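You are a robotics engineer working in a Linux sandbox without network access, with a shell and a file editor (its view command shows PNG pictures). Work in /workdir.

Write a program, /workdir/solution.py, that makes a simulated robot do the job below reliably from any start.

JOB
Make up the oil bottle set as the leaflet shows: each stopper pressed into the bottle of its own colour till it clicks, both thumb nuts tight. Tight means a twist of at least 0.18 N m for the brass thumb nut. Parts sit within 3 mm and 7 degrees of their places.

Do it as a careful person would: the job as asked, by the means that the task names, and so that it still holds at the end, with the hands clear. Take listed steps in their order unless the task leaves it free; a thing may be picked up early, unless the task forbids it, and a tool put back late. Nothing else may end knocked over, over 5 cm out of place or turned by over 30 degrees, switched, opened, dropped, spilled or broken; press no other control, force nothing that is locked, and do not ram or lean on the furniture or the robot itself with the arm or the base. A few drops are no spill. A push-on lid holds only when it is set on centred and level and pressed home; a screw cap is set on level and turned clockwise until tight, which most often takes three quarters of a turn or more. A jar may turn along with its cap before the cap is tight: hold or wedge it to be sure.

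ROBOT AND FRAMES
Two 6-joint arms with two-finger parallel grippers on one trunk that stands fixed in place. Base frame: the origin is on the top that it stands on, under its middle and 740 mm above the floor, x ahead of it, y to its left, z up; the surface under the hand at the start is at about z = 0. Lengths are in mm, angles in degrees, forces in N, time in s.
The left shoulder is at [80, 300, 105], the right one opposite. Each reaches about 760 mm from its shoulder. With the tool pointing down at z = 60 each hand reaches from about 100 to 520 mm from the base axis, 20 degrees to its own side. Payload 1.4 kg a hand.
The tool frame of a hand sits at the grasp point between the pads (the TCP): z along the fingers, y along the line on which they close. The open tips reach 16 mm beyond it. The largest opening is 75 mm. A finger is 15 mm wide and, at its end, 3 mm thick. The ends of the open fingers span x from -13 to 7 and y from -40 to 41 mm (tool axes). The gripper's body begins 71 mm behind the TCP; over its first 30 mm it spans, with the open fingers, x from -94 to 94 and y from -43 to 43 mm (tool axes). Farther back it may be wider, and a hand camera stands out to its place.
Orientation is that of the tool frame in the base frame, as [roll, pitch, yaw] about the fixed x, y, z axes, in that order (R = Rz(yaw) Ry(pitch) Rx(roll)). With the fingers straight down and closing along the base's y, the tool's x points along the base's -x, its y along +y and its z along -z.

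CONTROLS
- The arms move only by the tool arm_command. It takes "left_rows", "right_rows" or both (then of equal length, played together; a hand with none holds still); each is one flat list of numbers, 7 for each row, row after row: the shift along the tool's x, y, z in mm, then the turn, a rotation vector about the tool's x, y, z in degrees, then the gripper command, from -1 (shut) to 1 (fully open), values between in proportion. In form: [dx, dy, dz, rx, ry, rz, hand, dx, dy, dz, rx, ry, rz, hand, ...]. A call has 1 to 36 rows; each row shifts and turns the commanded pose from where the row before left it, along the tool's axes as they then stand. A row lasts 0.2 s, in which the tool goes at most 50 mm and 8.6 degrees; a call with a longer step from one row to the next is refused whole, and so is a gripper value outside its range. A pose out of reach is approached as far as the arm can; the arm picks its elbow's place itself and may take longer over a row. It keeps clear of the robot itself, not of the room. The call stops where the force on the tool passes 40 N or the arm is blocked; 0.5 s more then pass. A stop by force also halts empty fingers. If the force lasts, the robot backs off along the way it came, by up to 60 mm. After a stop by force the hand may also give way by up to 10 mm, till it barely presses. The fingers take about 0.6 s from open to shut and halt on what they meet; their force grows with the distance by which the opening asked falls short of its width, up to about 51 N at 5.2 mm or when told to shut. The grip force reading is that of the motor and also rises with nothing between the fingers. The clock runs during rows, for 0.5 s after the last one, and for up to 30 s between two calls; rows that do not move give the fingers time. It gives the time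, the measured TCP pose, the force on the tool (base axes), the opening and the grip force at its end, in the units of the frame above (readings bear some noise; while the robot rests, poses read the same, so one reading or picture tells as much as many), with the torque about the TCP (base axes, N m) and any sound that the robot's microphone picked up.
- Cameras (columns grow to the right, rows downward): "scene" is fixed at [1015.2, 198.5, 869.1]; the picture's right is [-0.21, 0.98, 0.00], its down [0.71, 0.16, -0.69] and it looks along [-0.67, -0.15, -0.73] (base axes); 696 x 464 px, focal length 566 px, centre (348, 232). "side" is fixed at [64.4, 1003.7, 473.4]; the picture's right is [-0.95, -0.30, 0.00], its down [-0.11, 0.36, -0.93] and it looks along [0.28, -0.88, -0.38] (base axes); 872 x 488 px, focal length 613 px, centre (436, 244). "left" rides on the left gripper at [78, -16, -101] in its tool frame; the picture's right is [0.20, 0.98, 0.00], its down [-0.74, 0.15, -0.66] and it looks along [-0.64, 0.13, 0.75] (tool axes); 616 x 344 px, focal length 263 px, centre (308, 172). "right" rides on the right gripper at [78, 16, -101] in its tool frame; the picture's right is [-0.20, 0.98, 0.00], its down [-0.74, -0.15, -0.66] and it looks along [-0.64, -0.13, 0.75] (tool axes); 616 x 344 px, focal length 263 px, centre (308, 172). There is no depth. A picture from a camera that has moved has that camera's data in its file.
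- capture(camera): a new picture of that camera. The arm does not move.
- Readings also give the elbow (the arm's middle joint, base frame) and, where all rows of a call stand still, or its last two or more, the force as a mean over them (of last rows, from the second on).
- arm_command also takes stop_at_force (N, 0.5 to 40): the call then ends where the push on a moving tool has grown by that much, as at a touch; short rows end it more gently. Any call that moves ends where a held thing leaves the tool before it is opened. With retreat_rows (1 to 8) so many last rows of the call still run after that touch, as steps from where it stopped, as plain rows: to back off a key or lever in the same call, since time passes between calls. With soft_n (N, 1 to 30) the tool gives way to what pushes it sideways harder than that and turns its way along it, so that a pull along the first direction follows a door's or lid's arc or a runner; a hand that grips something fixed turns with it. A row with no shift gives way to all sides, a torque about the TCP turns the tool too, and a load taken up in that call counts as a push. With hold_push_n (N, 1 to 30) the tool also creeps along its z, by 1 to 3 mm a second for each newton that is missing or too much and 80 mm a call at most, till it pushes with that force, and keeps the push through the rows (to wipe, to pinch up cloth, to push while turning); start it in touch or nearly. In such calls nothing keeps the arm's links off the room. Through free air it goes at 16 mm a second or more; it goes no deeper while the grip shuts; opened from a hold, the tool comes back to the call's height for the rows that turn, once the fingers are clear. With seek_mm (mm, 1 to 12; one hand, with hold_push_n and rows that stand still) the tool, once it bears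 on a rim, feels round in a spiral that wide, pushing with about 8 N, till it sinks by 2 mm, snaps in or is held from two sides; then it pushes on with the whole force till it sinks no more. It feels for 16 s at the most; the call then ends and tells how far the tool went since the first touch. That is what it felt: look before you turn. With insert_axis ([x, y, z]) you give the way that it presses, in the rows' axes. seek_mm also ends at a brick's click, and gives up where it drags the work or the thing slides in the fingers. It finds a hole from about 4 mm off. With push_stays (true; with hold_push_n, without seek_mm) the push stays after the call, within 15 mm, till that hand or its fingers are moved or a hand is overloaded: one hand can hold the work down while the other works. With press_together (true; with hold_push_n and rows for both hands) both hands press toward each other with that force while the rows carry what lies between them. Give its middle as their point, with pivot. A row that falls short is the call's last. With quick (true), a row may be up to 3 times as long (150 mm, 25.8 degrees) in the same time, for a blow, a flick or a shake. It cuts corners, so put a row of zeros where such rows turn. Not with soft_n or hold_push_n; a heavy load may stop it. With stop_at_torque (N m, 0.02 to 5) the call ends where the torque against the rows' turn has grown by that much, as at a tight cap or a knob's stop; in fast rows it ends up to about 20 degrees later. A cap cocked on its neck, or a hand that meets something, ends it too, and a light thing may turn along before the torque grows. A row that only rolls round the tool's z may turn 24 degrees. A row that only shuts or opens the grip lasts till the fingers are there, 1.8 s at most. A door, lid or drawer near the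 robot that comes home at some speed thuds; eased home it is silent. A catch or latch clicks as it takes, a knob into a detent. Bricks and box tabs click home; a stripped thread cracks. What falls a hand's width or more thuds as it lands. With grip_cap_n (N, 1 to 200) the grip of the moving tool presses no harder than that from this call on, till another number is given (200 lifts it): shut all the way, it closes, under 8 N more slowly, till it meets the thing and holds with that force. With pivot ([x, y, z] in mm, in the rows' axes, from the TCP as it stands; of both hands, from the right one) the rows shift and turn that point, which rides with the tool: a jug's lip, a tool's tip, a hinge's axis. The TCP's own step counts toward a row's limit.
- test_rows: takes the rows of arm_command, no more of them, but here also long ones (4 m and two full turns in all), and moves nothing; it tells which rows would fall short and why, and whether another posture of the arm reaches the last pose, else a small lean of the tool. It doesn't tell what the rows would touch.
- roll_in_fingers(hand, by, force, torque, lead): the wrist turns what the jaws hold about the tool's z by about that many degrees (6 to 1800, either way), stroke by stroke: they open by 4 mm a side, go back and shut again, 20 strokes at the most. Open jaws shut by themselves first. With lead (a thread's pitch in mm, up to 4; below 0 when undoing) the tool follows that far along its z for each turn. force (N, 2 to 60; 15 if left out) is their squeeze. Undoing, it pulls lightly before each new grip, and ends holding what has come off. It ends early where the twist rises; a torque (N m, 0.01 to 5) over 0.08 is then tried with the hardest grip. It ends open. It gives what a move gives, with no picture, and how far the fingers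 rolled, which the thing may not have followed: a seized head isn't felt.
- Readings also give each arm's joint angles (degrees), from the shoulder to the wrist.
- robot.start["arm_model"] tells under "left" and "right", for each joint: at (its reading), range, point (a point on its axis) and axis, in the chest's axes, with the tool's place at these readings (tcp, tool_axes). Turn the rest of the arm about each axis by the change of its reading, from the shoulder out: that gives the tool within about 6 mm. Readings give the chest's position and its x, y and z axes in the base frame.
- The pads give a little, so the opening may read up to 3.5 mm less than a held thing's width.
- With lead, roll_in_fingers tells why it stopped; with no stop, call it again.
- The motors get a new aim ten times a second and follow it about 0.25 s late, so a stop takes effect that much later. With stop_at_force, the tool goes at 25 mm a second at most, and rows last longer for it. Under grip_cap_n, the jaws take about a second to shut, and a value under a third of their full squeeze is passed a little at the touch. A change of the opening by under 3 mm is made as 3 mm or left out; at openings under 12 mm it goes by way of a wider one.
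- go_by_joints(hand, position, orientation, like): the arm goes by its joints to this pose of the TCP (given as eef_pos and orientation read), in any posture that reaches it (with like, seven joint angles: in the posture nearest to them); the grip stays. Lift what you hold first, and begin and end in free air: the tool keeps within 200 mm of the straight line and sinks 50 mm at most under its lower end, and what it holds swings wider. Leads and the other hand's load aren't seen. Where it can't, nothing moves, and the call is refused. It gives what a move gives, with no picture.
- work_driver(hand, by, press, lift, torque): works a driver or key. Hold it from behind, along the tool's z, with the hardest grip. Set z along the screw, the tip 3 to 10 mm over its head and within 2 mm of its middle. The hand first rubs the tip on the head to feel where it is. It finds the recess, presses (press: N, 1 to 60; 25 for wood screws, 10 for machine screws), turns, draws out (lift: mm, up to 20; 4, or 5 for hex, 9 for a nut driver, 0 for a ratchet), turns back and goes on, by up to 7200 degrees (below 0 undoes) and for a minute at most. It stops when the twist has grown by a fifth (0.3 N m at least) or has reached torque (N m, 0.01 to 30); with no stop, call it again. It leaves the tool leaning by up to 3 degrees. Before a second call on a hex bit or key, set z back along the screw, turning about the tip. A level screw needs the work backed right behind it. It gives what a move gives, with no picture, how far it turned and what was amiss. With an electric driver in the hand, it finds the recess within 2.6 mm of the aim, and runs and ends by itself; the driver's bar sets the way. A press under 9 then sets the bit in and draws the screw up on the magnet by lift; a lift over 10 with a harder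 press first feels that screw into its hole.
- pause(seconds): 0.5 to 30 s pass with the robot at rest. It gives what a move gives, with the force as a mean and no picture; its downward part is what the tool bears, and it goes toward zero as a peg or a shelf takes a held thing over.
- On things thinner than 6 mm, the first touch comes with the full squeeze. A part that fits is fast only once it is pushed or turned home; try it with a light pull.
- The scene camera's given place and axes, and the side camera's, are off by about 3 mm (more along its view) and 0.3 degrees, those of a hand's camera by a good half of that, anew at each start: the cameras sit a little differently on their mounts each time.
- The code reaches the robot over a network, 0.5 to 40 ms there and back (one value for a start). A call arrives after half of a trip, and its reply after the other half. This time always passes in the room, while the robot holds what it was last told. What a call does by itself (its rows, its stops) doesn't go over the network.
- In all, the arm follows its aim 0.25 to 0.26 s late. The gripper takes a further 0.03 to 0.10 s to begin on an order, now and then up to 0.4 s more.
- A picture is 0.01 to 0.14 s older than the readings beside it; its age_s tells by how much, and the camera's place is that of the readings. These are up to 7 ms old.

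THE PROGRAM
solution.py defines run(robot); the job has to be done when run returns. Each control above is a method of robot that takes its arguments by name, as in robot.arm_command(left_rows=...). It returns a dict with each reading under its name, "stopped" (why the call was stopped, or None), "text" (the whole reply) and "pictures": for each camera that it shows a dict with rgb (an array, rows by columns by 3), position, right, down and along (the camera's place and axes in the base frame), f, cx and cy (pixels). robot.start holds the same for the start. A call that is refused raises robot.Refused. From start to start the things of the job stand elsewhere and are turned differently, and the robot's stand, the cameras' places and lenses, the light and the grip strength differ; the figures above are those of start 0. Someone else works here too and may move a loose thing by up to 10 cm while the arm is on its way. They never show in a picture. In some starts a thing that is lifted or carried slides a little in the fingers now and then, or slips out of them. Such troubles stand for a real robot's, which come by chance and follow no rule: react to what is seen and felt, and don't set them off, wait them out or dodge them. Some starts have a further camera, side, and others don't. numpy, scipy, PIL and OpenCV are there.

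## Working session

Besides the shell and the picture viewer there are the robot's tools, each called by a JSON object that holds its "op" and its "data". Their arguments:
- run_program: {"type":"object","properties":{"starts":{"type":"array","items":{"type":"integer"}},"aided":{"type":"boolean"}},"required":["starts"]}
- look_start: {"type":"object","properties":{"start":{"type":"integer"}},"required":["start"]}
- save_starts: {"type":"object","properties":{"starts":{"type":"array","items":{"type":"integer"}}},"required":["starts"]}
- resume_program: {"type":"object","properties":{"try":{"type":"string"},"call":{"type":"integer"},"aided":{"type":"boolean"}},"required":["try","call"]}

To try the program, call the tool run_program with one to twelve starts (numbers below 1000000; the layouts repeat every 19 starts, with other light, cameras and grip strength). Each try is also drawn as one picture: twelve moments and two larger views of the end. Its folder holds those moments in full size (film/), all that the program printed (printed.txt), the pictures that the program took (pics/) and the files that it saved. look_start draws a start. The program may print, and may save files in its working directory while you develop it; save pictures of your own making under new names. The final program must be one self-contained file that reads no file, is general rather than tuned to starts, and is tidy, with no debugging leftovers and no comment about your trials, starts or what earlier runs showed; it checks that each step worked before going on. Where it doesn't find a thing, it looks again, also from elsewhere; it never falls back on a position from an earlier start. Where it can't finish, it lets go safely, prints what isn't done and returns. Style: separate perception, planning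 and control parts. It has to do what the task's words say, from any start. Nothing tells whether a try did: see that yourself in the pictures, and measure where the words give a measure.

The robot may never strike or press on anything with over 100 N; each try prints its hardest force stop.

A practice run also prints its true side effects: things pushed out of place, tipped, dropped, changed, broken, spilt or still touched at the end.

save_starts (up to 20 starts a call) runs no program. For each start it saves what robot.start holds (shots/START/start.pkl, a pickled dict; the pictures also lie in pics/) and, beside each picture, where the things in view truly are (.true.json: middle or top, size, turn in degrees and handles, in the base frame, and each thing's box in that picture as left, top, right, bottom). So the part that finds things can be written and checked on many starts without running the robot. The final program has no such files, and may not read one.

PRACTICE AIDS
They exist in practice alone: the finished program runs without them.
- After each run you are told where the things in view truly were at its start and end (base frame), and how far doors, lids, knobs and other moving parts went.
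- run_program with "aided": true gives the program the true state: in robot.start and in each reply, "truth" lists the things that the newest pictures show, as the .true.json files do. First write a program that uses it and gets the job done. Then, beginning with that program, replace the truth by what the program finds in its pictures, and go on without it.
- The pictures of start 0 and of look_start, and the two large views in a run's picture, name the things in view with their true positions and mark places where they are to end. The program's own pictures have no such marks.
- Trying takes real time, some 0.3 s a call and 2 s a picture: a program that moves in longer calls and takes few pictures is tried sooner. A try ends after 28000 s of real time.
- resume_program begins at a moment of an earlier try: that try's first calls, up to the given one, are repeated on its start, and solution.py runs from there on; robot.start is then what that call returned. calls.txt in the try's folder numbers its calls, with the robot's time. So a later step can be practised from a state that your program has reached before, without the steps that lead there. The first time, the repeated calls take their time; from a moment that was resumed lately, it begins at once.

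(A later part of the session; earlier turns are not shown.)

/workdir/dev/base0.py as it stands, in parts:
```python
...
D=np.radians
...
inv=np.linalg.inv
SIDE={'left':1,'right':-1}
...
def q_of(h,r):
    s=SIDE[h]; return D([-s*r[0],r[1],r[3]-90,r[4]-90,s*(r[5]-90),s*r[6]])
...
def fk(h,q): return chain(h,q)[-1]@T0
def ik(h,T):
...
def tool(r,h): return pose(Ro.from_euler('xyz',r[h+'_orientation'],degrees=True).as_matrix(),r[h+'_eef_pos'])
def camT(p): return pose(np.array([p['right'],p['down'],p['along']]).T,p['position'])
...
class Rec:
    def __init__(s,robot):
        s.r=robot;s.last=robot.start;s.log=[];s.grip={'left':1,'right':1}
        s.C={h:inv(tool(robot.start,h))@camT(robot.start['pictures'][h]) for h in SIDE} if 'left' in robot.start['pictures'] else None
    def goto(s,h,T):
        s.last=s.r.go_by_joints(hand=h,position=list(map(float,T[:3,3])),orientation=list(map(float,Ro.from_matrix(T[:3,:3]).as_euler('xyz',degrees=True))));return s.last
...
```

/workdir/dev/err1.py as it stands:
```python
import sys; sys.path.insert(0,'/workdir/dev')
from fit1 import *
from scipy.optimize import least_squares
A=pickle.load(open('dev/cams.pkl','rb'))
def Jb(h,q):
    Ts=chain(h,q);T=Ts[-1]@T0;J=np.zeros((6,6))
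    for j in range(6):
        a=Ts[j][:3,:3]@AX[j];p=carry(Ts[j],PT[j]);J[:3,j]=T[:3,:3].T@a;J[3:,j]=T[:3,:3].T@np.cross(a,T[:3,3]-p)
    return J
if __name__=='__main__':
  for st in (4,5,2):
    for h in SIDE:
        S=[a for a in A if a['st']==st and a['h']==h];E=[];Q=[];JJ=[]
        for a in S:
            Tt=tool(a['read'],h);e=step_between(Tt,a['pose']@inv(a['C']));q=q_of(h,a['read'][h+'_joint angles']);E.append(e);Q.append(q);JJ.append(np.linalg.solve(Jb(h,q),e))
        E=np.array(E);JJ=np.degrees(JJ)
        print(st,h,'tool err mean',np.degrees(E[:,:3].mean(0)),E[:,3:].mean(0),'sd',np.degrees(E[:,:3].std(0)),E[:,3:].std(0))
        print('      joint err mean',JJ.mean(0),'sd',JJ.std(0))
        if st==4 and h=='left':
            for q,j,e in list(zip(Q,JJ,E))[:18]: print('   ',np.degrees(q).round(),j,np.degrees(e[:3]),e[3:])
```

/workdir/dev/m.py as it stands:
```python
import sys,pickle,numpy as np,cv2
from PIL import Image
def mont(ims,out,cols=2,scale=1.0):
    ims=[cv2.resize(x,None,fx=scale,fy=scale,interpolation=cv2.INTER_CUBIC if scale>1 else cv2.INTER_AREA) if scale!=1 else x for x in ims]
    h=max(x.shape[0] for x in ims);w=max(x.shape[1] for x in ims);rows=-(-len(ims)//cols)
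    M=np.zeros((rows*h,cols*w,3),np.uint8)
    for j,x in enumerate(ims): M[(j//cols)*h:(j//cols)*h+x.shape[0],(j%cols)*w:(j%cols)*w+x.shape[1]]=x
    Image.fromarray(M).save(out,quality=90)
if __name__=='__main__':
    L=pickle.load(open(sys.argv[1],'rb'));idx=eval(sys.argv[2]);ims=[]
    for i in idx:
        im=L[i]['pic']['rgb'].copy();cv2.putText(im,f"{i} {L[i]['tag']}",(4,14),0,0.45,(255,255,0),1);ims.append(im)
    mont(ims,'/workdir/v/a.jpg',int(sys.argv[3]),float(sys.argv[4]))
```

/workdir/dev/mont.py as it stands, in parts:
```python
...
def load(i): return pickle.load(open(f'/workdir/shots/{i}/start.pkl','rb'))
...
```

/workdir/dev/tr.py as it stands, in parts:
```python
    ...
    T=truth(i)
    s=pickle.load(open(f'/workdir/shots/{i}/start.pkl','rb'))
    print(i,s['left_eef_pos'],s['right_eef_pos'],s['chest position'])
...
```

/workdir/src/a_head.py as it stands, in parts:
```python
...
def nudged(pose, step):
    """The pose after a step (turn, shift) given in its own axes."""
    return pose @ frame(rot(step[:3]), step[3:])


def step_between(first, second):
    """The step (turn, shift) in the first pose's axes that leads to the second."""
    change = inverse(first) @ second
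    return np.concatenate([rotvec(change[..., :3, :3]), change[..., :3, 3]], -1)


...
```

```bash
cd /workdir; cat > solution.py <<'E'
import sys; sys.path.insert(0,'/workdir/dev')
from base0 import *
def run(robot):
    R=Rec(robot);rng=np.random.default_rng(1);log=[]
    for a in SIDE: R.goto(a,fk(a,D([20*SIDE[a],-25,-10,-20,0,0])))
    for pi,q0 in enumerate(([0,0,-10,-10,0,0],[0,35,-50,-30,30,-40],[10,-20,20,-25,-40,70])):
        cmd={h:fk(h,D(q0)) for h in SIDE}
        for h in SIDE: R.goto(h,cmd[h])
        def go(dq,n=1,tag=''):
            rows={}
            for h in SIDE:
                rows[h+'_rows']=[]
                for k in range(n):
                    T=fk(h,ik(h,cmd[h])+dq/n);d=inv(cmd[h])@T;cmd[h]=T
                    rows[h+'_rows']+=[*map(float,d[:3,3]),*map(float,np.degrees(Ro.from_matrix(d[:3,:3]).as_rotvec())),1]
            r=robot.arm_command(**rows)
            log.append(dict(p=pi,tag=tag,n=n,**{h:(ik(h,cmd[h]),ik(h,tool(r,h)),r[h+'_force'],r[h+'_wrist_torque']) for h in SIDE}))
        go(np.zeros(6),tag='z');go(np.zeros(6),tag='z')
        for s in [1]*10+[-1]*14+[1]*10: go(D(.2)*s*np.array([1,1,1,1.5,1.5,1.5]),tag='ramp')
        for k in range(8):
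            go(D(rng.choice([-1,1],6)*2.),n=(1,4)[k%2],tag='big');go(np.zeros(6),tag='z')
    pickle.dump(log,open('servo.pkl','wb'))
E
cat > dev/sv.py <<'E'
import sys; sys.path.insert(0,'/workdir/dev')
from base0 import *
import glob
im=np.full((900,1500,3),255,np.uint8)
for si,f in enumerate(sorted(glob.glob(sys.argv[1]+'/servo.pkl'))):
    L=pickle.load(open(f,'rb'))
    for hi,h in enumerate(SIDE):
        E=np.degrees([l[h][0]-l[h][1] for l in L]);c=[(255,0,0),(0,150,0),(0,0,255),(0,0,0)][(si*2+hi)%4]
        for j in range(6):
            cv2.line(im,(0,75+150*j),(1500,75+150*j),(200,200,200));cv2.line(im,(0,25+150*j),(1500,25+150*j),(230,230,230))
            cv2.polylines(im,[np.c_[np.arange(len(E))*9.5,75+150*j-E[:,j]*50].astype(np.int32)],False,c,1,cv2.LINE_AA)
cv2.imwrite('/workdir/v/a.png',im)
E
```

```text
(no output)
```

{"op": "run_program", "data": {"starts": [4,7]}}

```text
start 4: the program ran to its end; ended at 134 s after 164 calls; force stops 0; side effects: none; picture: runs/008_start4/film.png
truly, at the start (base frame, mm): oak caddy middle [320.0, 42.0, 105.0], turned 2.0 degrees; pale divider middle [231.0, 315.0, 34.0], turned -90.0 degrees; dark divider middle [279.0, 315.0, 34.0], turned -90.0 degrees; oak handle middle [437.0, 343.0, 29.0], turned -93.0 degrees; green oil bottle middle [131.0, 131.0, 64.0], turned 2.0 degrees; cork drip collar middle [558.0, -93.0, 6.0], turned -20.0 degrees; black oil bottle middle [235.0, -381.0, 64.0], turned -9.0 degrees; cork drip collar middle [43.0, -162.0, 6.0], turned -132.0 degrees; white oil bottle middle [498.0, -293.0, 64.0], turned -111.0 degrees; cork drip collar middle [361.0, -294.0, 6.0], turned 175.0 degrees; blue oil bottle middle [487.0, 18.0, 64.0], turned -61.0 degrees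; cork drip collar middle [261.0, -111.0, 6.0], turned -177.0 degrees; brass thumb nut middle [206.0, 198.0, 8.0], turned -56.0 degrees; brass thumb nut middle [263.0, 519.0, 8.0], turned 14.0 degrees; green stopper middle [456.0, 202.0, 14.0], turned 171.0 degrees; black stopper middle [518.0, 393.0, 14.0], turned 3.0 degrees
truly, at the end (base frame, mm): oak caddy middle [320.0, 42.0, 105.0], turned 2.0 degrees; pale divider middle [231.0, 315.0, 34.0], turned -90.0 degrees; dark divider middle [279.0, 315.0, 34.0], turned -90.0 degrees; oak handle middle [437.0, 343.0, 29.0], turned -93.0 degrees; green oil bottle middle [131.0, 131.0, 64.0], turned 2.0 degrees; cork drip collar middle [558.0, -93.0, 6.0], turned -20.0 degrees; black oil bottle middle [235.0, -381.0, 64.0], turned -9.0 degrees; cork drip collar middle [43.0, -162.0, 6.0], turned -132.0 degrees; white oil bottle middle [498.0, -293.0, 64.0], turned -111.0 degrees; cork drip collar middle [361.0, -294.0, 6.0], turned 175.0 degrees; blue oil bottle middle [487.0, 18.0, 64.0], turned -61.0 degrees; cork drip collar middle [261.0, -111.0, 6.0], turned -177.0 degrees; brass thumb nut middle [206.0, 198.0, 8.0], turned -56.0 degrees; brass thumb nut middle [263.0, 519.0, 8.0], turned 14.0 degrees; green stopper middle [456.0, 202.0, 14.0], turned 171.0 degrees; black stopper middle [518.0, 393.0, 14.0], turned 3.0 degrees

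start 7: the program ran to its end; ended at 132 s after 164 calls; force stops 0; side effects: none; picture: runs/008_start7/film.png
truly, at the start (base frame, mm): oak caddy middle [402.0, -244.0, 105.0], turned -151.0 degrees; pale divider middle [296.0, -16.0, 34.0], turned -90.0 degrees; dark divider middle [344.0, -16.0, 34.0], turned -90.0 degrees; oak handle middle [495.0, 37.0, 29.0], turned -110.0 degrees; green oil bottle middle [633.0, -351.0, 64.0], turned -36.0 degrees; cork drip collar middle [415.0, -578.0, 6.0], turned -139.0 degrees; black oil bottle middle [191.0, -661.0, 64.0], turned -106.0 degrees; cork drip collar middle [213.0, -361.0, 6.0], turned 26.0 degrees; white oil bottle middle [323.0, -571.0, 64.0], turned 108.0 degrees; cork drip collar middle [92.0, -472.0, 6.0], turned 23.0 degrees; blue oil bottle middle [316.0, -478.0, 64.0], turned 70.0 degrees; cork drip collar middle [553.0, -563.0, 6.0], turned 52.0 degrees; brass thumb nut middle [225.0, -172.0, 8.0], turned -146.0 degrees; brass thumb nut middle [144.0, 129.0, 8.0], turned 119.0 degrees; green stopper middle [264.0, 124.0, 14.0], turned 138.0 degrees; black stopper middle [396.0, 146.0, 14.0], turned -105.0 degrees
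truly, at the end (base frame, mm): oak caddy middle [402.0, -244.0, 105.0], turned -151.0 degrees; pale divider middle [296.0, -16.0, 34.0], turned -90.0 degrees; dark divider middle [344.0, -16.0, 34.0], turned -90.0 degrees; oak handle middle [495.0, 37.0, 29.0], turned -110.0 degrees; green oil bottle middle [633.0, -351.0, 64.0], turned -36.0 degrees; cork drip collar middle [415.0, -578.0, 6.0], turned -139.0 degrees; black oil bottle middle [191.0, -661.0, 64.0], turned -106.0 degrees; cork drip collar middle [213.0, -361.0, 6.0], turned 26.0 degrees; white oil bottle middle [323.0, -571.0, 64.0], turned 108.0 degrees; cork drip collar middle [92.0, -472.0, 6.0], turned 23.0 degrees; blue oil bottle middle [316.0, -478.0, 64.0], turned 70.0 degrees; cork drip collar middle [553.0, -563.0, 6.0], turned 52.0 degrees; brass thumb nut middle [225.0, -172.0, 8.0], turned -146.0 degrees; brass thumb nut middle [144.0, 129.0, 8.0], turned 119.0 degrees; green stopper middle [264.0, 124.0, 14.0], turned 138.0 degrees; black stopper middle [396.0, 146.0, 14.0], turned -105.0 degrees
```

```bash
cd /workdir; python3 dev/sv.py 'runs/008_*'
```

```text
(no output)
```

View /workdir/v/a.png

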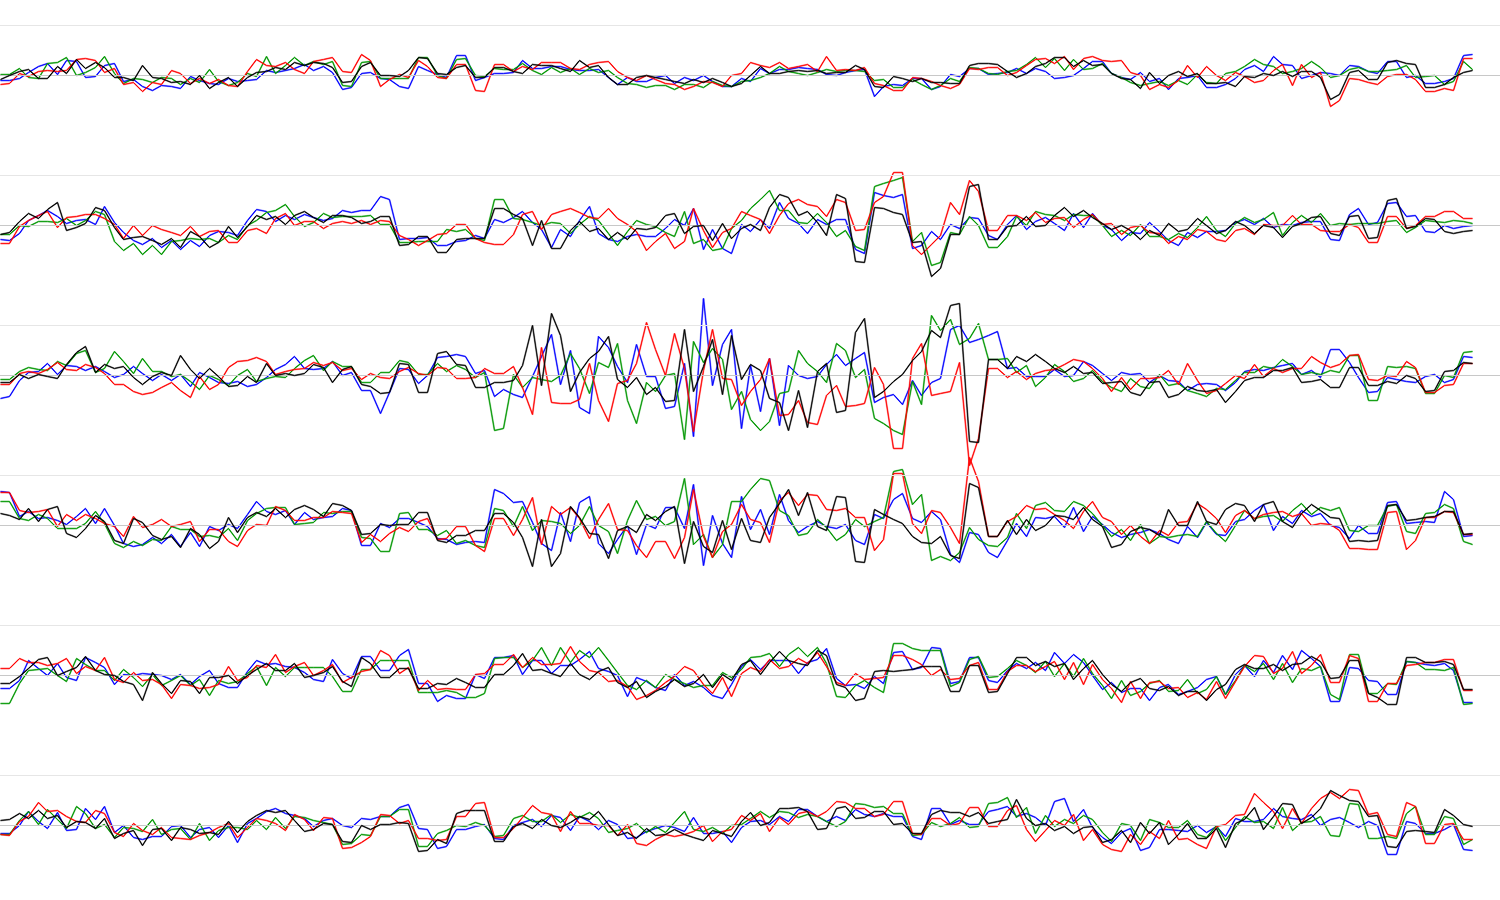

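```bash
cd /workdir; python3 - <<'E'
import sys; sys.path.insert(0,'/workdir/dev')
from err1 import *
for st in (4,5):
  for h in SIDE:
    S=[a for a in A if a['st']==st and a['h']==h]
    F=[fk(h,q_of(h,a['read'][h+'_joint angles'])) for a in S]
    e=np.array([step_between(f,tool(a['read'],h)) for f,a in zip(F,S)]);print(st,h,'fk->eef',np.degrees(e[:,:3]).std(0),e[:,3:].mean(0),e[:,3:].std(0))
    Cs=np.array([step_between(S[0]['C'],a['C']) for a in S]);print('   cam in tool',np.degrees(Cs[:,:3]).std(0),Cs[:,3:].std(0))
    C0=nudged(S[0]['C'],Cs.mean(0));e=np.array([step_between(f,a['pose0']@inv(C0)) for f,a in zip(F,S)]);print('   fk->cam',np.degrees(e[:,:3]).std(0),e[:,3:].std(0))
    d=np.degrees([ik(h,a['cmd'])-q_of(h,a['read'][h+'_joint angles']) for a in S]);print('   cmd-q',d.mean(0),d.std(0))
    print('   opening',set(a['read'][h+'_opening'] for a in S))
E
```

```text
4 left fk->eef [0.06 0.04 0.05] [-0.   -0.01 -0.05] [0.2  0.22 0.2 ]
   cam in tool [0.04 0.04 0.03] [0.38 0.25 0.16]
   fk->cam [0.06 0.04 0.06] [0.27 0.39 0.2 ]
   cmd-q [ 0.01  0.03 -0.04  0.04 -0.05 -0.11] [0.33 0.21 0.33 0.48 0.34 0.44]
   opening {74.9}
4 right fk->eef [0.05 0.05 0.05] [-0.06 -0.09 -0.07] [0.19 0.16 0.21]
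   cam in tool [0.03 0.04 0.03] [0.22 0.17 0.18]
   fk->cam [0.05 0.05 0.05] [0.22 0.24 0.23]
   cmd-q [-0.01  0.02 -0.05  0.05  0.02  0.01] [0.21 0.28 0.31 0.22 0.3  0.26]
   opening {74.6}
5 left fk->eef [0.05 0.04 0.06] [-0.02  0.09 -0.12] [0.2  0.17 0.19]
   cam in tool [0.05 0.05 0.03] [0.21 0.24 0.24]
   fk->cam [0.04 0.06 0.05] [0.24 0.27 0.19]
   cmd-q [-0.03 -0.02 -0.06  0.06  0.06 -0.02] [0.45 0.26 0.34 0.28 0.55 0.61]
   opening {75.0}
5 right fk->eef [0.05 0.05 0.05] [ 0.01  0.01 -0.08] [0.21 0.18 0.19]
   cam in tool [0.04 0.05 0.03] [0.31 0.34 0.19]
   fk->cam [0.04 0.05 0.04] [0.34 0.28 0.26]
   cmd-q [-0.04 -0.05  0.07 -0.03  0.06 -0.06] [0.21 0.23 0.37 0.28 0.29 0.24]
   opening {75.0}
```

```bash
cd /workdir; cat > dev/ortho.py <<'E'
import sys; sys.path.insert(0,'/workdir/dev')
from base0 import *
from m import mont
ims=[]
for i in range(19):
    s=pickle.load(open(f'shots/{i}/start.pkl','rb'));p=s['pictures']['scene'];T=inv(camT(p));S=5.
    X,Y=np.meshgrid(np.arange(1100,-200,-S),np.arange(1000,-1100,-S),indexing='ij');P=np.dstack([X,Y,0*X])@T[:3,:3].T+T[:3,3]
    uv=(P[...,:2]/P[...,2:]*p['f']+[p['cx']-.5,p['cy']-.5]).astype(np.float32);im=cv2.remap(p['rgb'],uv[...,0],uv[...,1],cv2.INTER_AREA)
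    for x in (0,600,900): cv2.line(im,(0,int((1100-x)/S)),(999,int((1100-x)/S)),(255,255,0))
    for y in (-900,-600,0,600): cv2.line(im,(int((1000-y)/S),0),(int((1000-y)/S),999),(255,255,0))
    cv2.putText(im,str(i),(4,18),0,.6,(255,0,0),2);ims.append(im)
mont(ims,'v/a.jpg',4,1)
E
python3 dev/ortho.py
```

```text
(no output)
```

View /workdir/v/a.jpg

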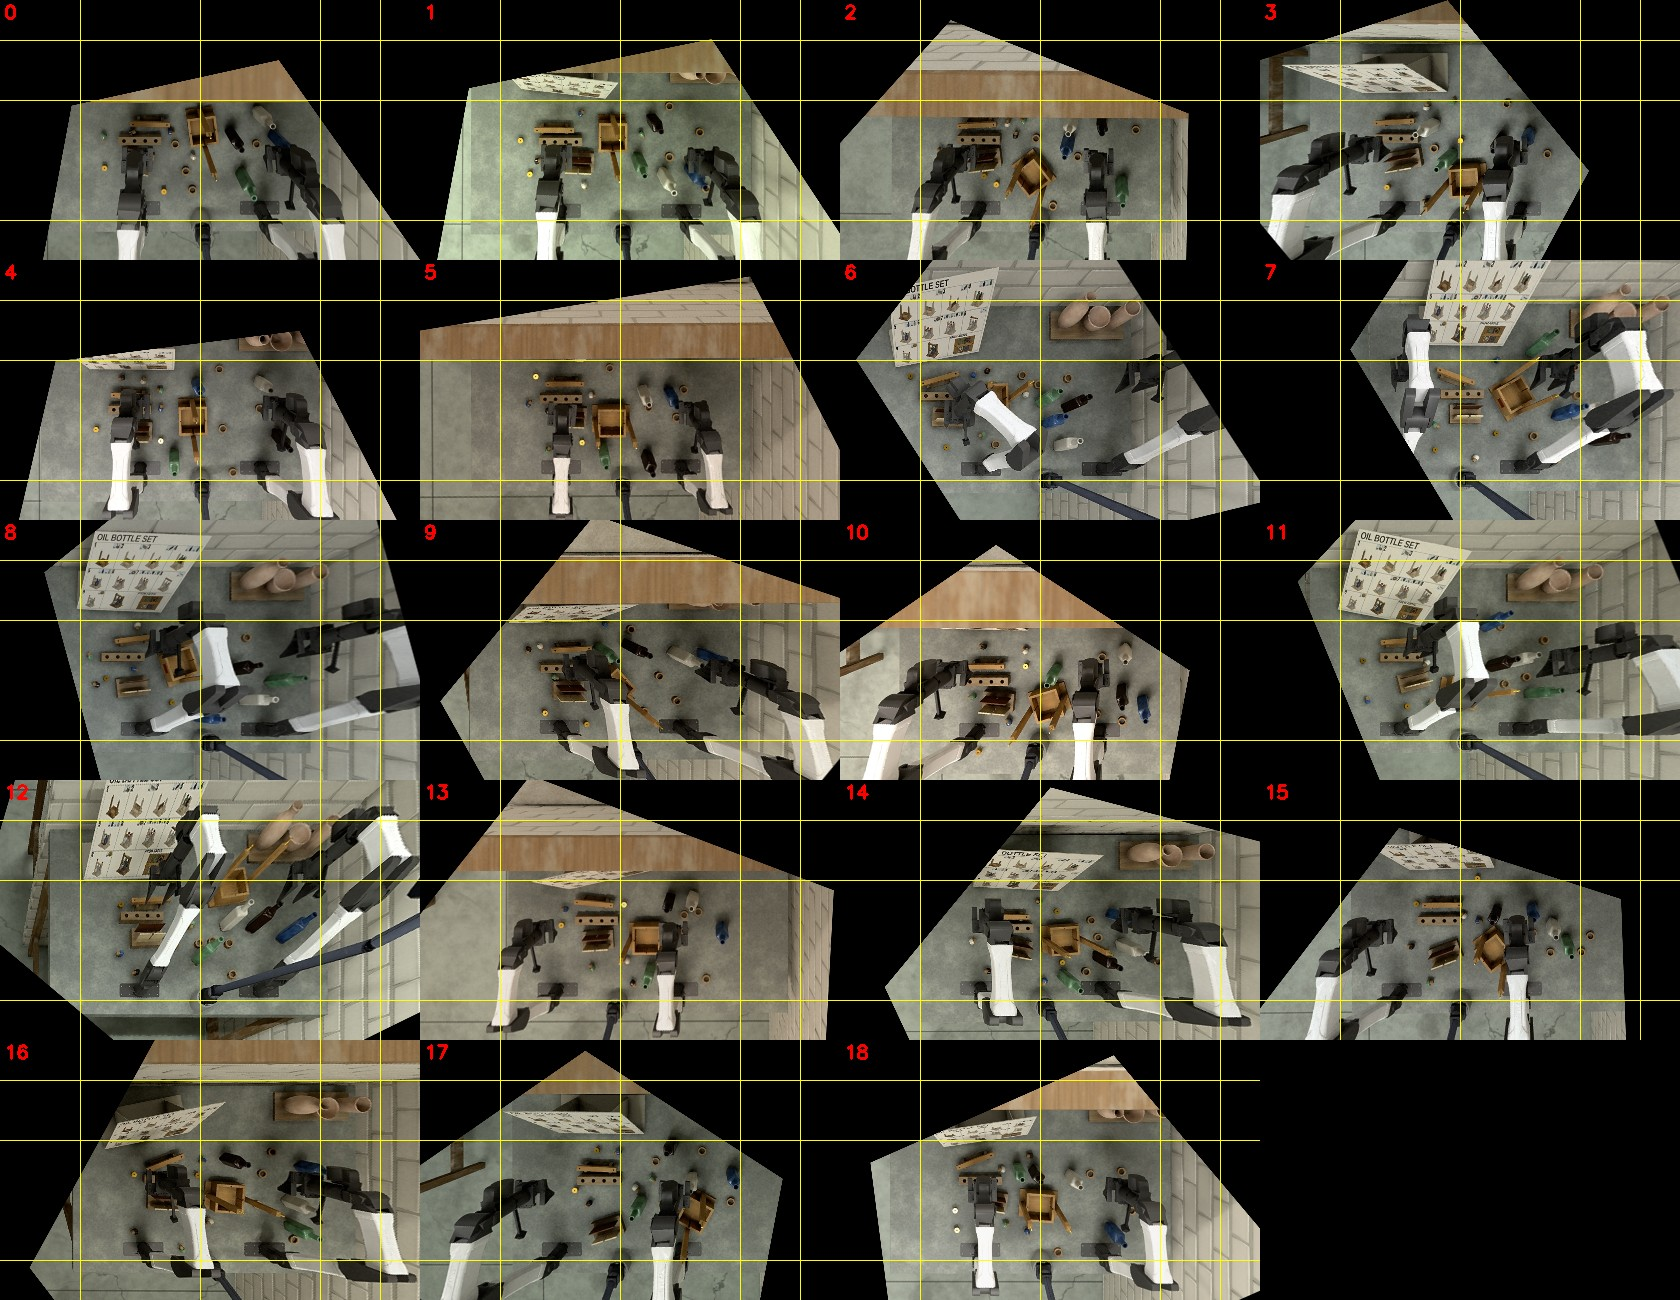

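```bash
cd /workdir; ls . src dev runs; cat src/a_head.py src/b_shapes.py
```

```text
.:
dev
pics
runs
shots
solution.py
src
start0
v

dev:
__pycache__
base0.py
boxpose.py
bp2.pkl
bp4.pkl
bp5.pkl
cams.pkl
err1.py
err2.py
fit1.py
fit2.py
g1.py
g2.py
g3.py
kin0.py
lib.py
m.py
mont.py
ortho.py
shapes1.py
sv.py
tr.py

runs:
002_start0
003_start0
004_start0
005_start2
005_start4
005_start5
006_start4
007_start4
008_start4
008_start7

src:
a_head.py
b_shapes.py
"""Makes up the oil bottle set."""
import itertools

import cv2
import numpy as np
from scipy.spatial import ConvexHull
from scipy.spatial.transform import Rotation

# ======================================================================
# Geometry
# ======================================================================
RAD = np.pi / 180
UP = np.array([0.0, 0.0, 1.0])


def unit(v):
    v = np.asarray(v, float)
    return v / np.maximum(np.linalg.norm(v, axis=-1, keepdims=True), 1e-12)


def dot(a, b):
    return (a * b).sum(-1)


def rot(vector):
    return Rotation.from_rotvec(np.array(vector, float)).as_matrix()


def rotvec(matrix):
    return Rotation.from_matrix(matrix).as_rotvec()


def frame(rotation=None, place=(0, 0, 0)):
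    """A 4 x 4 pose (or a stack of them)."""
    rotation = np.eye(3) if rotation is None else rotation
    place = np.asarray(place, float)
    pose = np.zeros(np.broadcast_shapes(rotation.shape[:-2], place.shape[:-1]) + (4, 4))
    pose[..., :3, :3] = rotation
    pose[..., :3, 3] = place
    pose[..., 3, 3] = 1
    return pose


def shift(x=0.0, y=0.0, z=0.0):
    return frame(None, (x, y, z))


def turn(axis, angle):
    """The pose of a turn about coordinate axis 0, 1 or 2."""
    return frame(rot(np.multiply.outer(angle, np.eye(3)[axis])))


def inverse(pose):
    back = np.swapaxes(pose[..., :3, :3], -1, -2)
    return frame(back, -(back @ pose[..., :3, 3:])[..., 0])


def carry(pose, points):
    """Points taken from a pose's own axes into those of its parent."""
    points = np.asarray(points, float)
    if points.ndim == 1:
        return pose[..., :3, :3] @ points + pose[..., :3, 3]
    return points @ np.swapaxes(pose[..., :3, :3], -1, -2) + pose[..., None, :3, 3]


def nudged(pose, step):
    """The pose after a step (turn, shift) given in its own axes."""
    return pose @ frame(rot(step[:3]), step[3:])


def step_between(first, second):
    """The step (turn, shift) in the first pose's axes that leads to the second."""
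    change = inverse(first) @ second
    return np.concatenate([rotvec(change[..., :3, :3]), change[..., :3, 3]], -1)


def yaw_of(pose):
    return np.arctan2(pose[1, 0], pose[0, 0])


def wrapped(angle, period=2 * np.pi):
    return (angle + period / 2) % period - period / 2
# ======================================================================
# Shapes of the parts
# ======================================================================
class Solid:
    """A convex piece of a shape."""

    def __init__(self, points):
        self.points = np.asarray(points, float)
        planes = ConvexHull(self.points).equations
        self.planes = planes[np.unique(planes.round(4), axis=0, return_index=True)[1]]
        self.middle = (self.points.min(0) + self.points.max(0)) / 2
        self.radius = np.linalg.norm(self.points - self.middle, axis=1).max()

    def depth(self, points):
        """About the distance of points from the surface, below zero inside."""
        return (points @ self.planes[:, :3].T + self.planes[:, 3]).max(-1)

    def hides(self, points, eye, grow):
        """Which points the piece, grown by so many mm, hides from the eye."""
        sight = eye - points
        part = np.clip(dot(self.middle - points, sight) / dot(sight, sight), 0, 1)
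        miss = points + part[:, None] * sight - self.middle
        hidden = dot(miss, miss) < (self.radius + abs(grow)) ** 2
        if hidden.any():
            start = points[hidden] @ self.planes[:, :3].T + self.planes[:, 3] - grow
            rate = sight[hidden] @ self.planes[:, :3].T
            cross = -start / np.where(np.abs(rate) < 1e-9, 1e-9, rate)
            enter = np.where(rate <= -1e-9, cross, 0).max(1)
            leave = np.where(rate > -1e-9, cross, 1).min(1)
            hidden[hidden] = np.maximum(enter, 0) < np.minimum(leave, 1)
        return hidden


def corners(low, high):
    return np.array(list(itertools.product(*zip(low, high))), float)


def circle(count):
    angle = (np.arange(count) + 0.5) * 2 * np.pi / count
    return np.stack([np.cos(angle), np.sin(angle), 0 * angle], 1)


class Shape:
    """Solids, sharp edges and smooth skins of a thing, in its own axes.

    An edge sample is a row of point, tangent, the normals of its two faces and
    its paint.  A skin is a grid of points with their normals."""

    def __init__(self):
        self.solids, self.skins = [], []
        self.edges = np.zeros((0, 13))

    def _edge(self, points, tangent, first, second, paint):
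        rows = np.broadcast_arrays(points, tangent, first, second)
        rows = np.hstack([*rows, np.full((len(points), 1), PAINTS.index(paint))])
        self.edges = np.vstack([self.edges, rows])

    def boxes(self, boxes, paint, spacing=3.0):
        """Adds boxes (low corner, high corner) as one piece, without seams."""
        solids = [Solid(corners(*box)) for box in boxes]
        self.solids += solids
        axes = np.eye(3)
        for box, along, sides in itertools.product(boxes, range(3), np.ndindex(2, 2)):
            low, high = np.sort(np.array(box, float), axis=0)
            count = max(1, int((high - low)[along] / spacing))
            points = np.zeros((count, 3))
            points[:, along] = low[along] + (np.arange(count) + 0.5) * (high - low)[along] / count
            normals = []
            for axis, side in zip(((along + 1) % 3, (along + 2) % 3), sides):
                points[:, axis] = (low, high)[side][axis]
                normals.append(axes[axis] * (2 * side - 1))
            filled = [np.min([s.depth(points + 0.2 * (a * normals[0] + b * normals[1]))
                              for s in solids], 0) < 0 for a, b in ((1, -1), (-1, 1), (1, 1))]
            self._edge(points[~np.any(filled, 0)], axes[along], *normals, paint)
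            for k in (0, 1):
                hollow = filled[k] & filled[2] & ~filled[1 - k]
                self._edge(points[hollow], axes[along], -normals[k], normals[1 - k], "crease")
        return self

    def rim(self, radius, z, first, second, paint, at=(0, 0, 0), square=0.0):
        """Adds a round edge between two faces with normals (outward, up)."""
        out = circle(4 * int(np.clip(radius * 0.8, 4, 14)))
        points = np.add(at, radius * out + square * np.sign(out) + z * UP)
        faces = [out * a + UP * b for a, b in (first, second)]
        self._edge(points, np.cross(UP, out), *faces, paint)
        return self

    def turned(self, profile, paint, at=(0, 0, 0)):
        """Adds a turned body.  Its profile runs up the outside in rows of radius, height
        and, where the section is a rounded square, half the length of its flats."""
        rows = np.array([(*row, 0)[:3] for row in profile], float)
        run = np.diff(rows, axis=0)
        normal = unit(np.stack([run[:, 1], -run[:, 0] - run[:, 2]], 1))
        sharp = dot(normal[:-1], normal[1:]) < np.cos(40 * RAD)
        for k in np.flatnonzero(sharp):
            convex = normal[k, 0] * normal[k + 1, 1] > normal[k, 1] * normal[k + 1, 0]
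            self.rim(*rows[k + 1, :2], normal[k], normal[k + 1], paint if convex else "crease",
                     at, rows[k + 1, 2])
        out = circle(48)
        for piece in np.split(np.arange(len(run)), np.flatnonzero(sharp) + 1):
            levels = []
            for k in piece:
                count = max(2, int(np.hypot(*run[k, :2]) / 2.0))
                levels += [rows[k] + run[k] * (n + 0.5) / count for n in range(count)]
            radius, z, square = np.array(levels).T[:, :, None, None]
            if np.ptp(z) > 1 and radius.max() > 0 and run[piece, 1].sum() > 0:
                grid = np.add(at, radius * out + square * np.sign(out) + z * UP)
                rise = np.gradient(grid, axis=0)
                self.skins.append((grid, unit(np.cross(np.cross(UP, out), rise)),
                                   PAINTS.index(paint)))
        return self

    def plug(self, profile, at=(0, 0, 0)):
        """Adds the convex solid round a turned profile."""
        out = circle(16)
        self.solids.append(Solid(np.vstack([
            np.add(at, row[0] * out + row[1] * UP + (*row, 0)[2] * np.sign(out))
            for row in profile])))
        return self

    def tube(self, inner, outer, low, high):
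        out = circle(12)
        for pair in zip(out, np.roll(out, 1, 0)):
            self.solids.append(Solid([r * o + z * UP for o in pair for r in (inner * 1.03, outer)
                                      for z in (low, high)]))
        return self

    def outline(self, eye):
        """The edges that face an eye: points, the normals of the planes through them and the
        eye (pointing off the thing), their paints, and whether each lies on the silhouette."""
        points, tangent, first, second = (self.edges[:, k:k + 3] for k in (0, 3, 6, 9))
        paint = self.edges[:, 12].astype(int)
        sight = unit(eye - points)
        facing = np.stack([dot(first, sight), dot(second, sight)])
        hollow = paint == PAINTS.index("crease")
        seen = np.where(hollow, facing.min(0) > 0.15, facing.max(0) > 0.02)
        seen &= (facing.min(0) < 0.02) | (facing.min(0) > 0.12)
        across = np.cross(tangent, sight)
        seen &= dot(across, across) > 0.04
        across = unit(across) * np.where(dot(across, first + second) < 0, -1, 1)[:, None]
        found = [(points[seen], across[seen], paint[seen], (facing.min(0) < 0.02)[seen])]
        for grid, normal, colour in self.skins:
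            lean = dot(normal, eye - grid)
            for axis in (0, 1):
                here = np.nonzero(lean * np.roll(lean, -1, axis) < 0)
                if axis == 0:
                    here = tuple(index[here[0] < len(lean) - 1] for index in here)
                beside = list(here)
                beside[axis] = (here[axis] + 1) % lean.shape[axis]
                beside = tuple(beside)
                part = (lean[here] / (lean[here] - lean[beside]))[:, None]
                found.append((grid[here] + part * (grid[beside] - grid[here]),
                              unit(normal[here] + part * (normal[beside] - normal[here])),
                              np.full(len(part), colour), np.ones(len(part), bool)))
        return [np.concatenate(column) for column in zip(*found)]


PAINTS = ("crease", "wood", "brass", "pale", "dark", "green", "blue", "black", "white", "label")
```

```bash
cd /workdir; cat dev/base0.py dev/lib.py dev/shapes1.py
```

```text
import numpy as np, pickle, cv2
from scipy.spatial.transform import Rotation as Ro
np.set_printoptions(precision=2,suppress=True,linewidth=170)
D=np.radians
def rv(v): return Ro.from_rotvec(v).as_matrix()
def Rx(a): return rv([a,0,0])
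def Ry(a): return rv([0,a,0])
def Rz(a): return rv([0,0,a])
def pose(R,p):
    T=np.eye(4);T[:3,:3]=R;T[:3,3]=p;return T
inv=np.linalg.inv
SIDE={'left':1,'right':-1}
AX=np.array([[0,0,1],[0,1,0],[0,1,0],[0,1,0],[1,0,0],[0,0,1.]])
PT=np.array([[60,0,0],[80,0,105],[80,0,369.05],[325,0,429],[325,0,355],[325,0,355.]])
T0=pose(np.diag([-1.,1,-1]),[281,0,188.7])
LO=D([-148,-88,-88,-178,-88,-118]);HI=D([148,118,85,-2,88,118])
def q_of(h,r):
    s=SIDE[h]; return D([-s*r[0],r[1],r[3]-90,r[4]-90,s*(r[5]-90),s*r[6]])
def r_of(h,q):
    s=SIDE[h];q=np.degrees(q); return [-s*q[0],q[1],0,q[2]+90,q[3]+90,s*q[4]+90,s*q[5]]
def chain(h,q):
    T=pose(np.eye(3),[0,300*SIDE[h],0]);out=[]
    for j in range(6):
        R=rv(AX[j]*q[j]);T=T@pose(R,PT[j]-R@PT[j]);out.append(T)
    return out
def fk(h,q): return chain(h,q)[-1]@T0
def ik(h,T):
    R=T[:3,:3];W=T[:3,3]+R@np.array([-44,0,-166.3])-[60,300*SIDE[h],0]
    q1=np.arctan2(W[1],W[0]);M=Rz(-q1)@R@T0[:3,:3].T
    # M=Ry(s)Rx(q5)Rz(q6)
    q5=np.arcsin(-M[1,2]);s=np.arctan2(M[0,2],M[2,2]);q6=np.arctan2(M[1,0],M[1,1])
    x=np.hypot(W[0],W[1])+74*np.sin(s)-20;z=W[2]+74*np.cos(s)-105
    a=264.05;b=np.hypot(245,59.95);d=np.hypot(x,z)
    c=(d*d-a*a-b*b)/(2*a*b)
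    if abs(c)>1: return None
    e=np.arccos(c);q2=np.arctan2(x,z)-np.arctan2(b*np.sin(e),a+b*np.cos(e));q3=e-np.arctan2(245,59.95)
    q=np.array([q1,q2,q3,s-q2-q3,q5,q6])
    return q if np.all(q>LO) and np.all(q<HI) else None
def tool(r,h): return pose(Ro.from_euler('xyz',r[h+'_orientation'],degrees=True).as_matrix(),r[h+'_eef_pos'])
def camT(p): return pose(np.array([p['right'],p['down'],p['along']]).T,p['position'])
def look(h,C,target,dist,az,el,roll=0):
    """tool pose whose camera looks at target along azimuth az, depression el"""
    al=np.array([np.cos(D(el))*np.cos(D(az)),np.cos(D(el))*np.sin(D(az)),-np.sin(D(el))])
    rt=np.array([-np.sin(D(az)),np.cos(D(az)),0]);dn=np.cross(al,rt)
    R=np.array([rt,dn,al]).T@Rz(D(roll))
    return pose(R@Rx(D(-12)),np.array(target)-dist*al)@inv(C)
class Rec:
    def __init__(s,robot):
        s.r=robot;s.last=robot.start;s.log=[];s.grip={'left':1,'right':1}
        s.C={h:inv(tool(robot.start,h))@camT(robot.start['pictures'][h]) for h in SIDE} if 'left' in robot.start['pictures'] else None
    def goto(s,h,T):
        s.last=s.r.go_by_joints(hand=h,position=list(map(float,T[:3,3])),orientation=list(map(float,Ro.from_matrix(T[:3,:3]).as_euler('xyz',degrees=True))));return s.last
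    def snap(s,cam,tag=''):
        r=s.r.capture(camera=cam)
        s.log.append(dict(cam=cam,tag=tag,pic=r['pictures'][cam],truth=r.get('truth'),read={k:v for k,v in s.last.items() if k not in('pictures','truth')}))
        return r['pictures'][cam]
    def save(s): pickle.dump(s.log,open('log.pkl','wb'))
HANDPTS=np.array([[7,40,16],[7,-40,16],[-96,62,-50],[-96,-62,-50],[7,62,-60],[7,-62,-60],[100,0,-111],[87,25,-97],[87,-25,-97],[40,0,-112],[-44,0,-166]],float)
def clear_of(T,truth,m=25):
    P=HANDPTS@T[:3,:3].T+T[:3,3]
    if P[:,2].min()<90: return False
    if (P[:,0]-0.5*P[:,2]).max()>500 or np.abs(P[:,1]).max()>620: return False
    if (np.hypot(P[:,0],P[:,1])<120).any() or P[:,0].min()<100: return False
    for t in truth:
        r=np.hypot(*t['size'][:2])/2+45;d=np.hypot(*(P[:,:2]-t['centre'][:2]).T)
        if ((d<r)&(P[:,2]<t['foot_top_z'][1]+m)).any(): return False
    return True
import glob
for _f in sorted(glob.glob('/workdir/src/[ab]_*.py'))+['/workdir/dev/shapes1.py']: exec(compile(open(_f).read(),_f,'exec'))
def mirrored(low,high,axes=(0,1)):
    out=[]
    for s in itertools.product(*[(1,-1) if k in axes else (1,) for k in range(3)]):
        out.append((np.multiply(low,s),np.multiply(high,s)))
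    return out
def caddy_shape(F=8,W=45,I=56,G=62,O=68,gx=2.5,gy=3.5,p0=73,p1=91,pw=11,H=185,BX=94,BY=68):
    b=[((-BX,-BY,0),(BX,BY,F))]
    b+=mirrored((gx,I,F),(O,O,W))+mirrored((-gx,G,F),(gx,O,W),(1,))+mirrored((I,gy,F),(O,I,W))+mirrored((G,-gy,F),(O,gy,W),(0,))+mirrored((p0,-pw,F),(p1,pw,H),(0,))
    s=Shape().boxes(b,'wood')
    for x in (-1,1):
        at=(x*(p0+p1)/2,0,0);pr=[(2.8,H),(2.8,209),(0,209)]
        s.turned(pr,'brass',at).plug(pr[:2],at)
    return s
```

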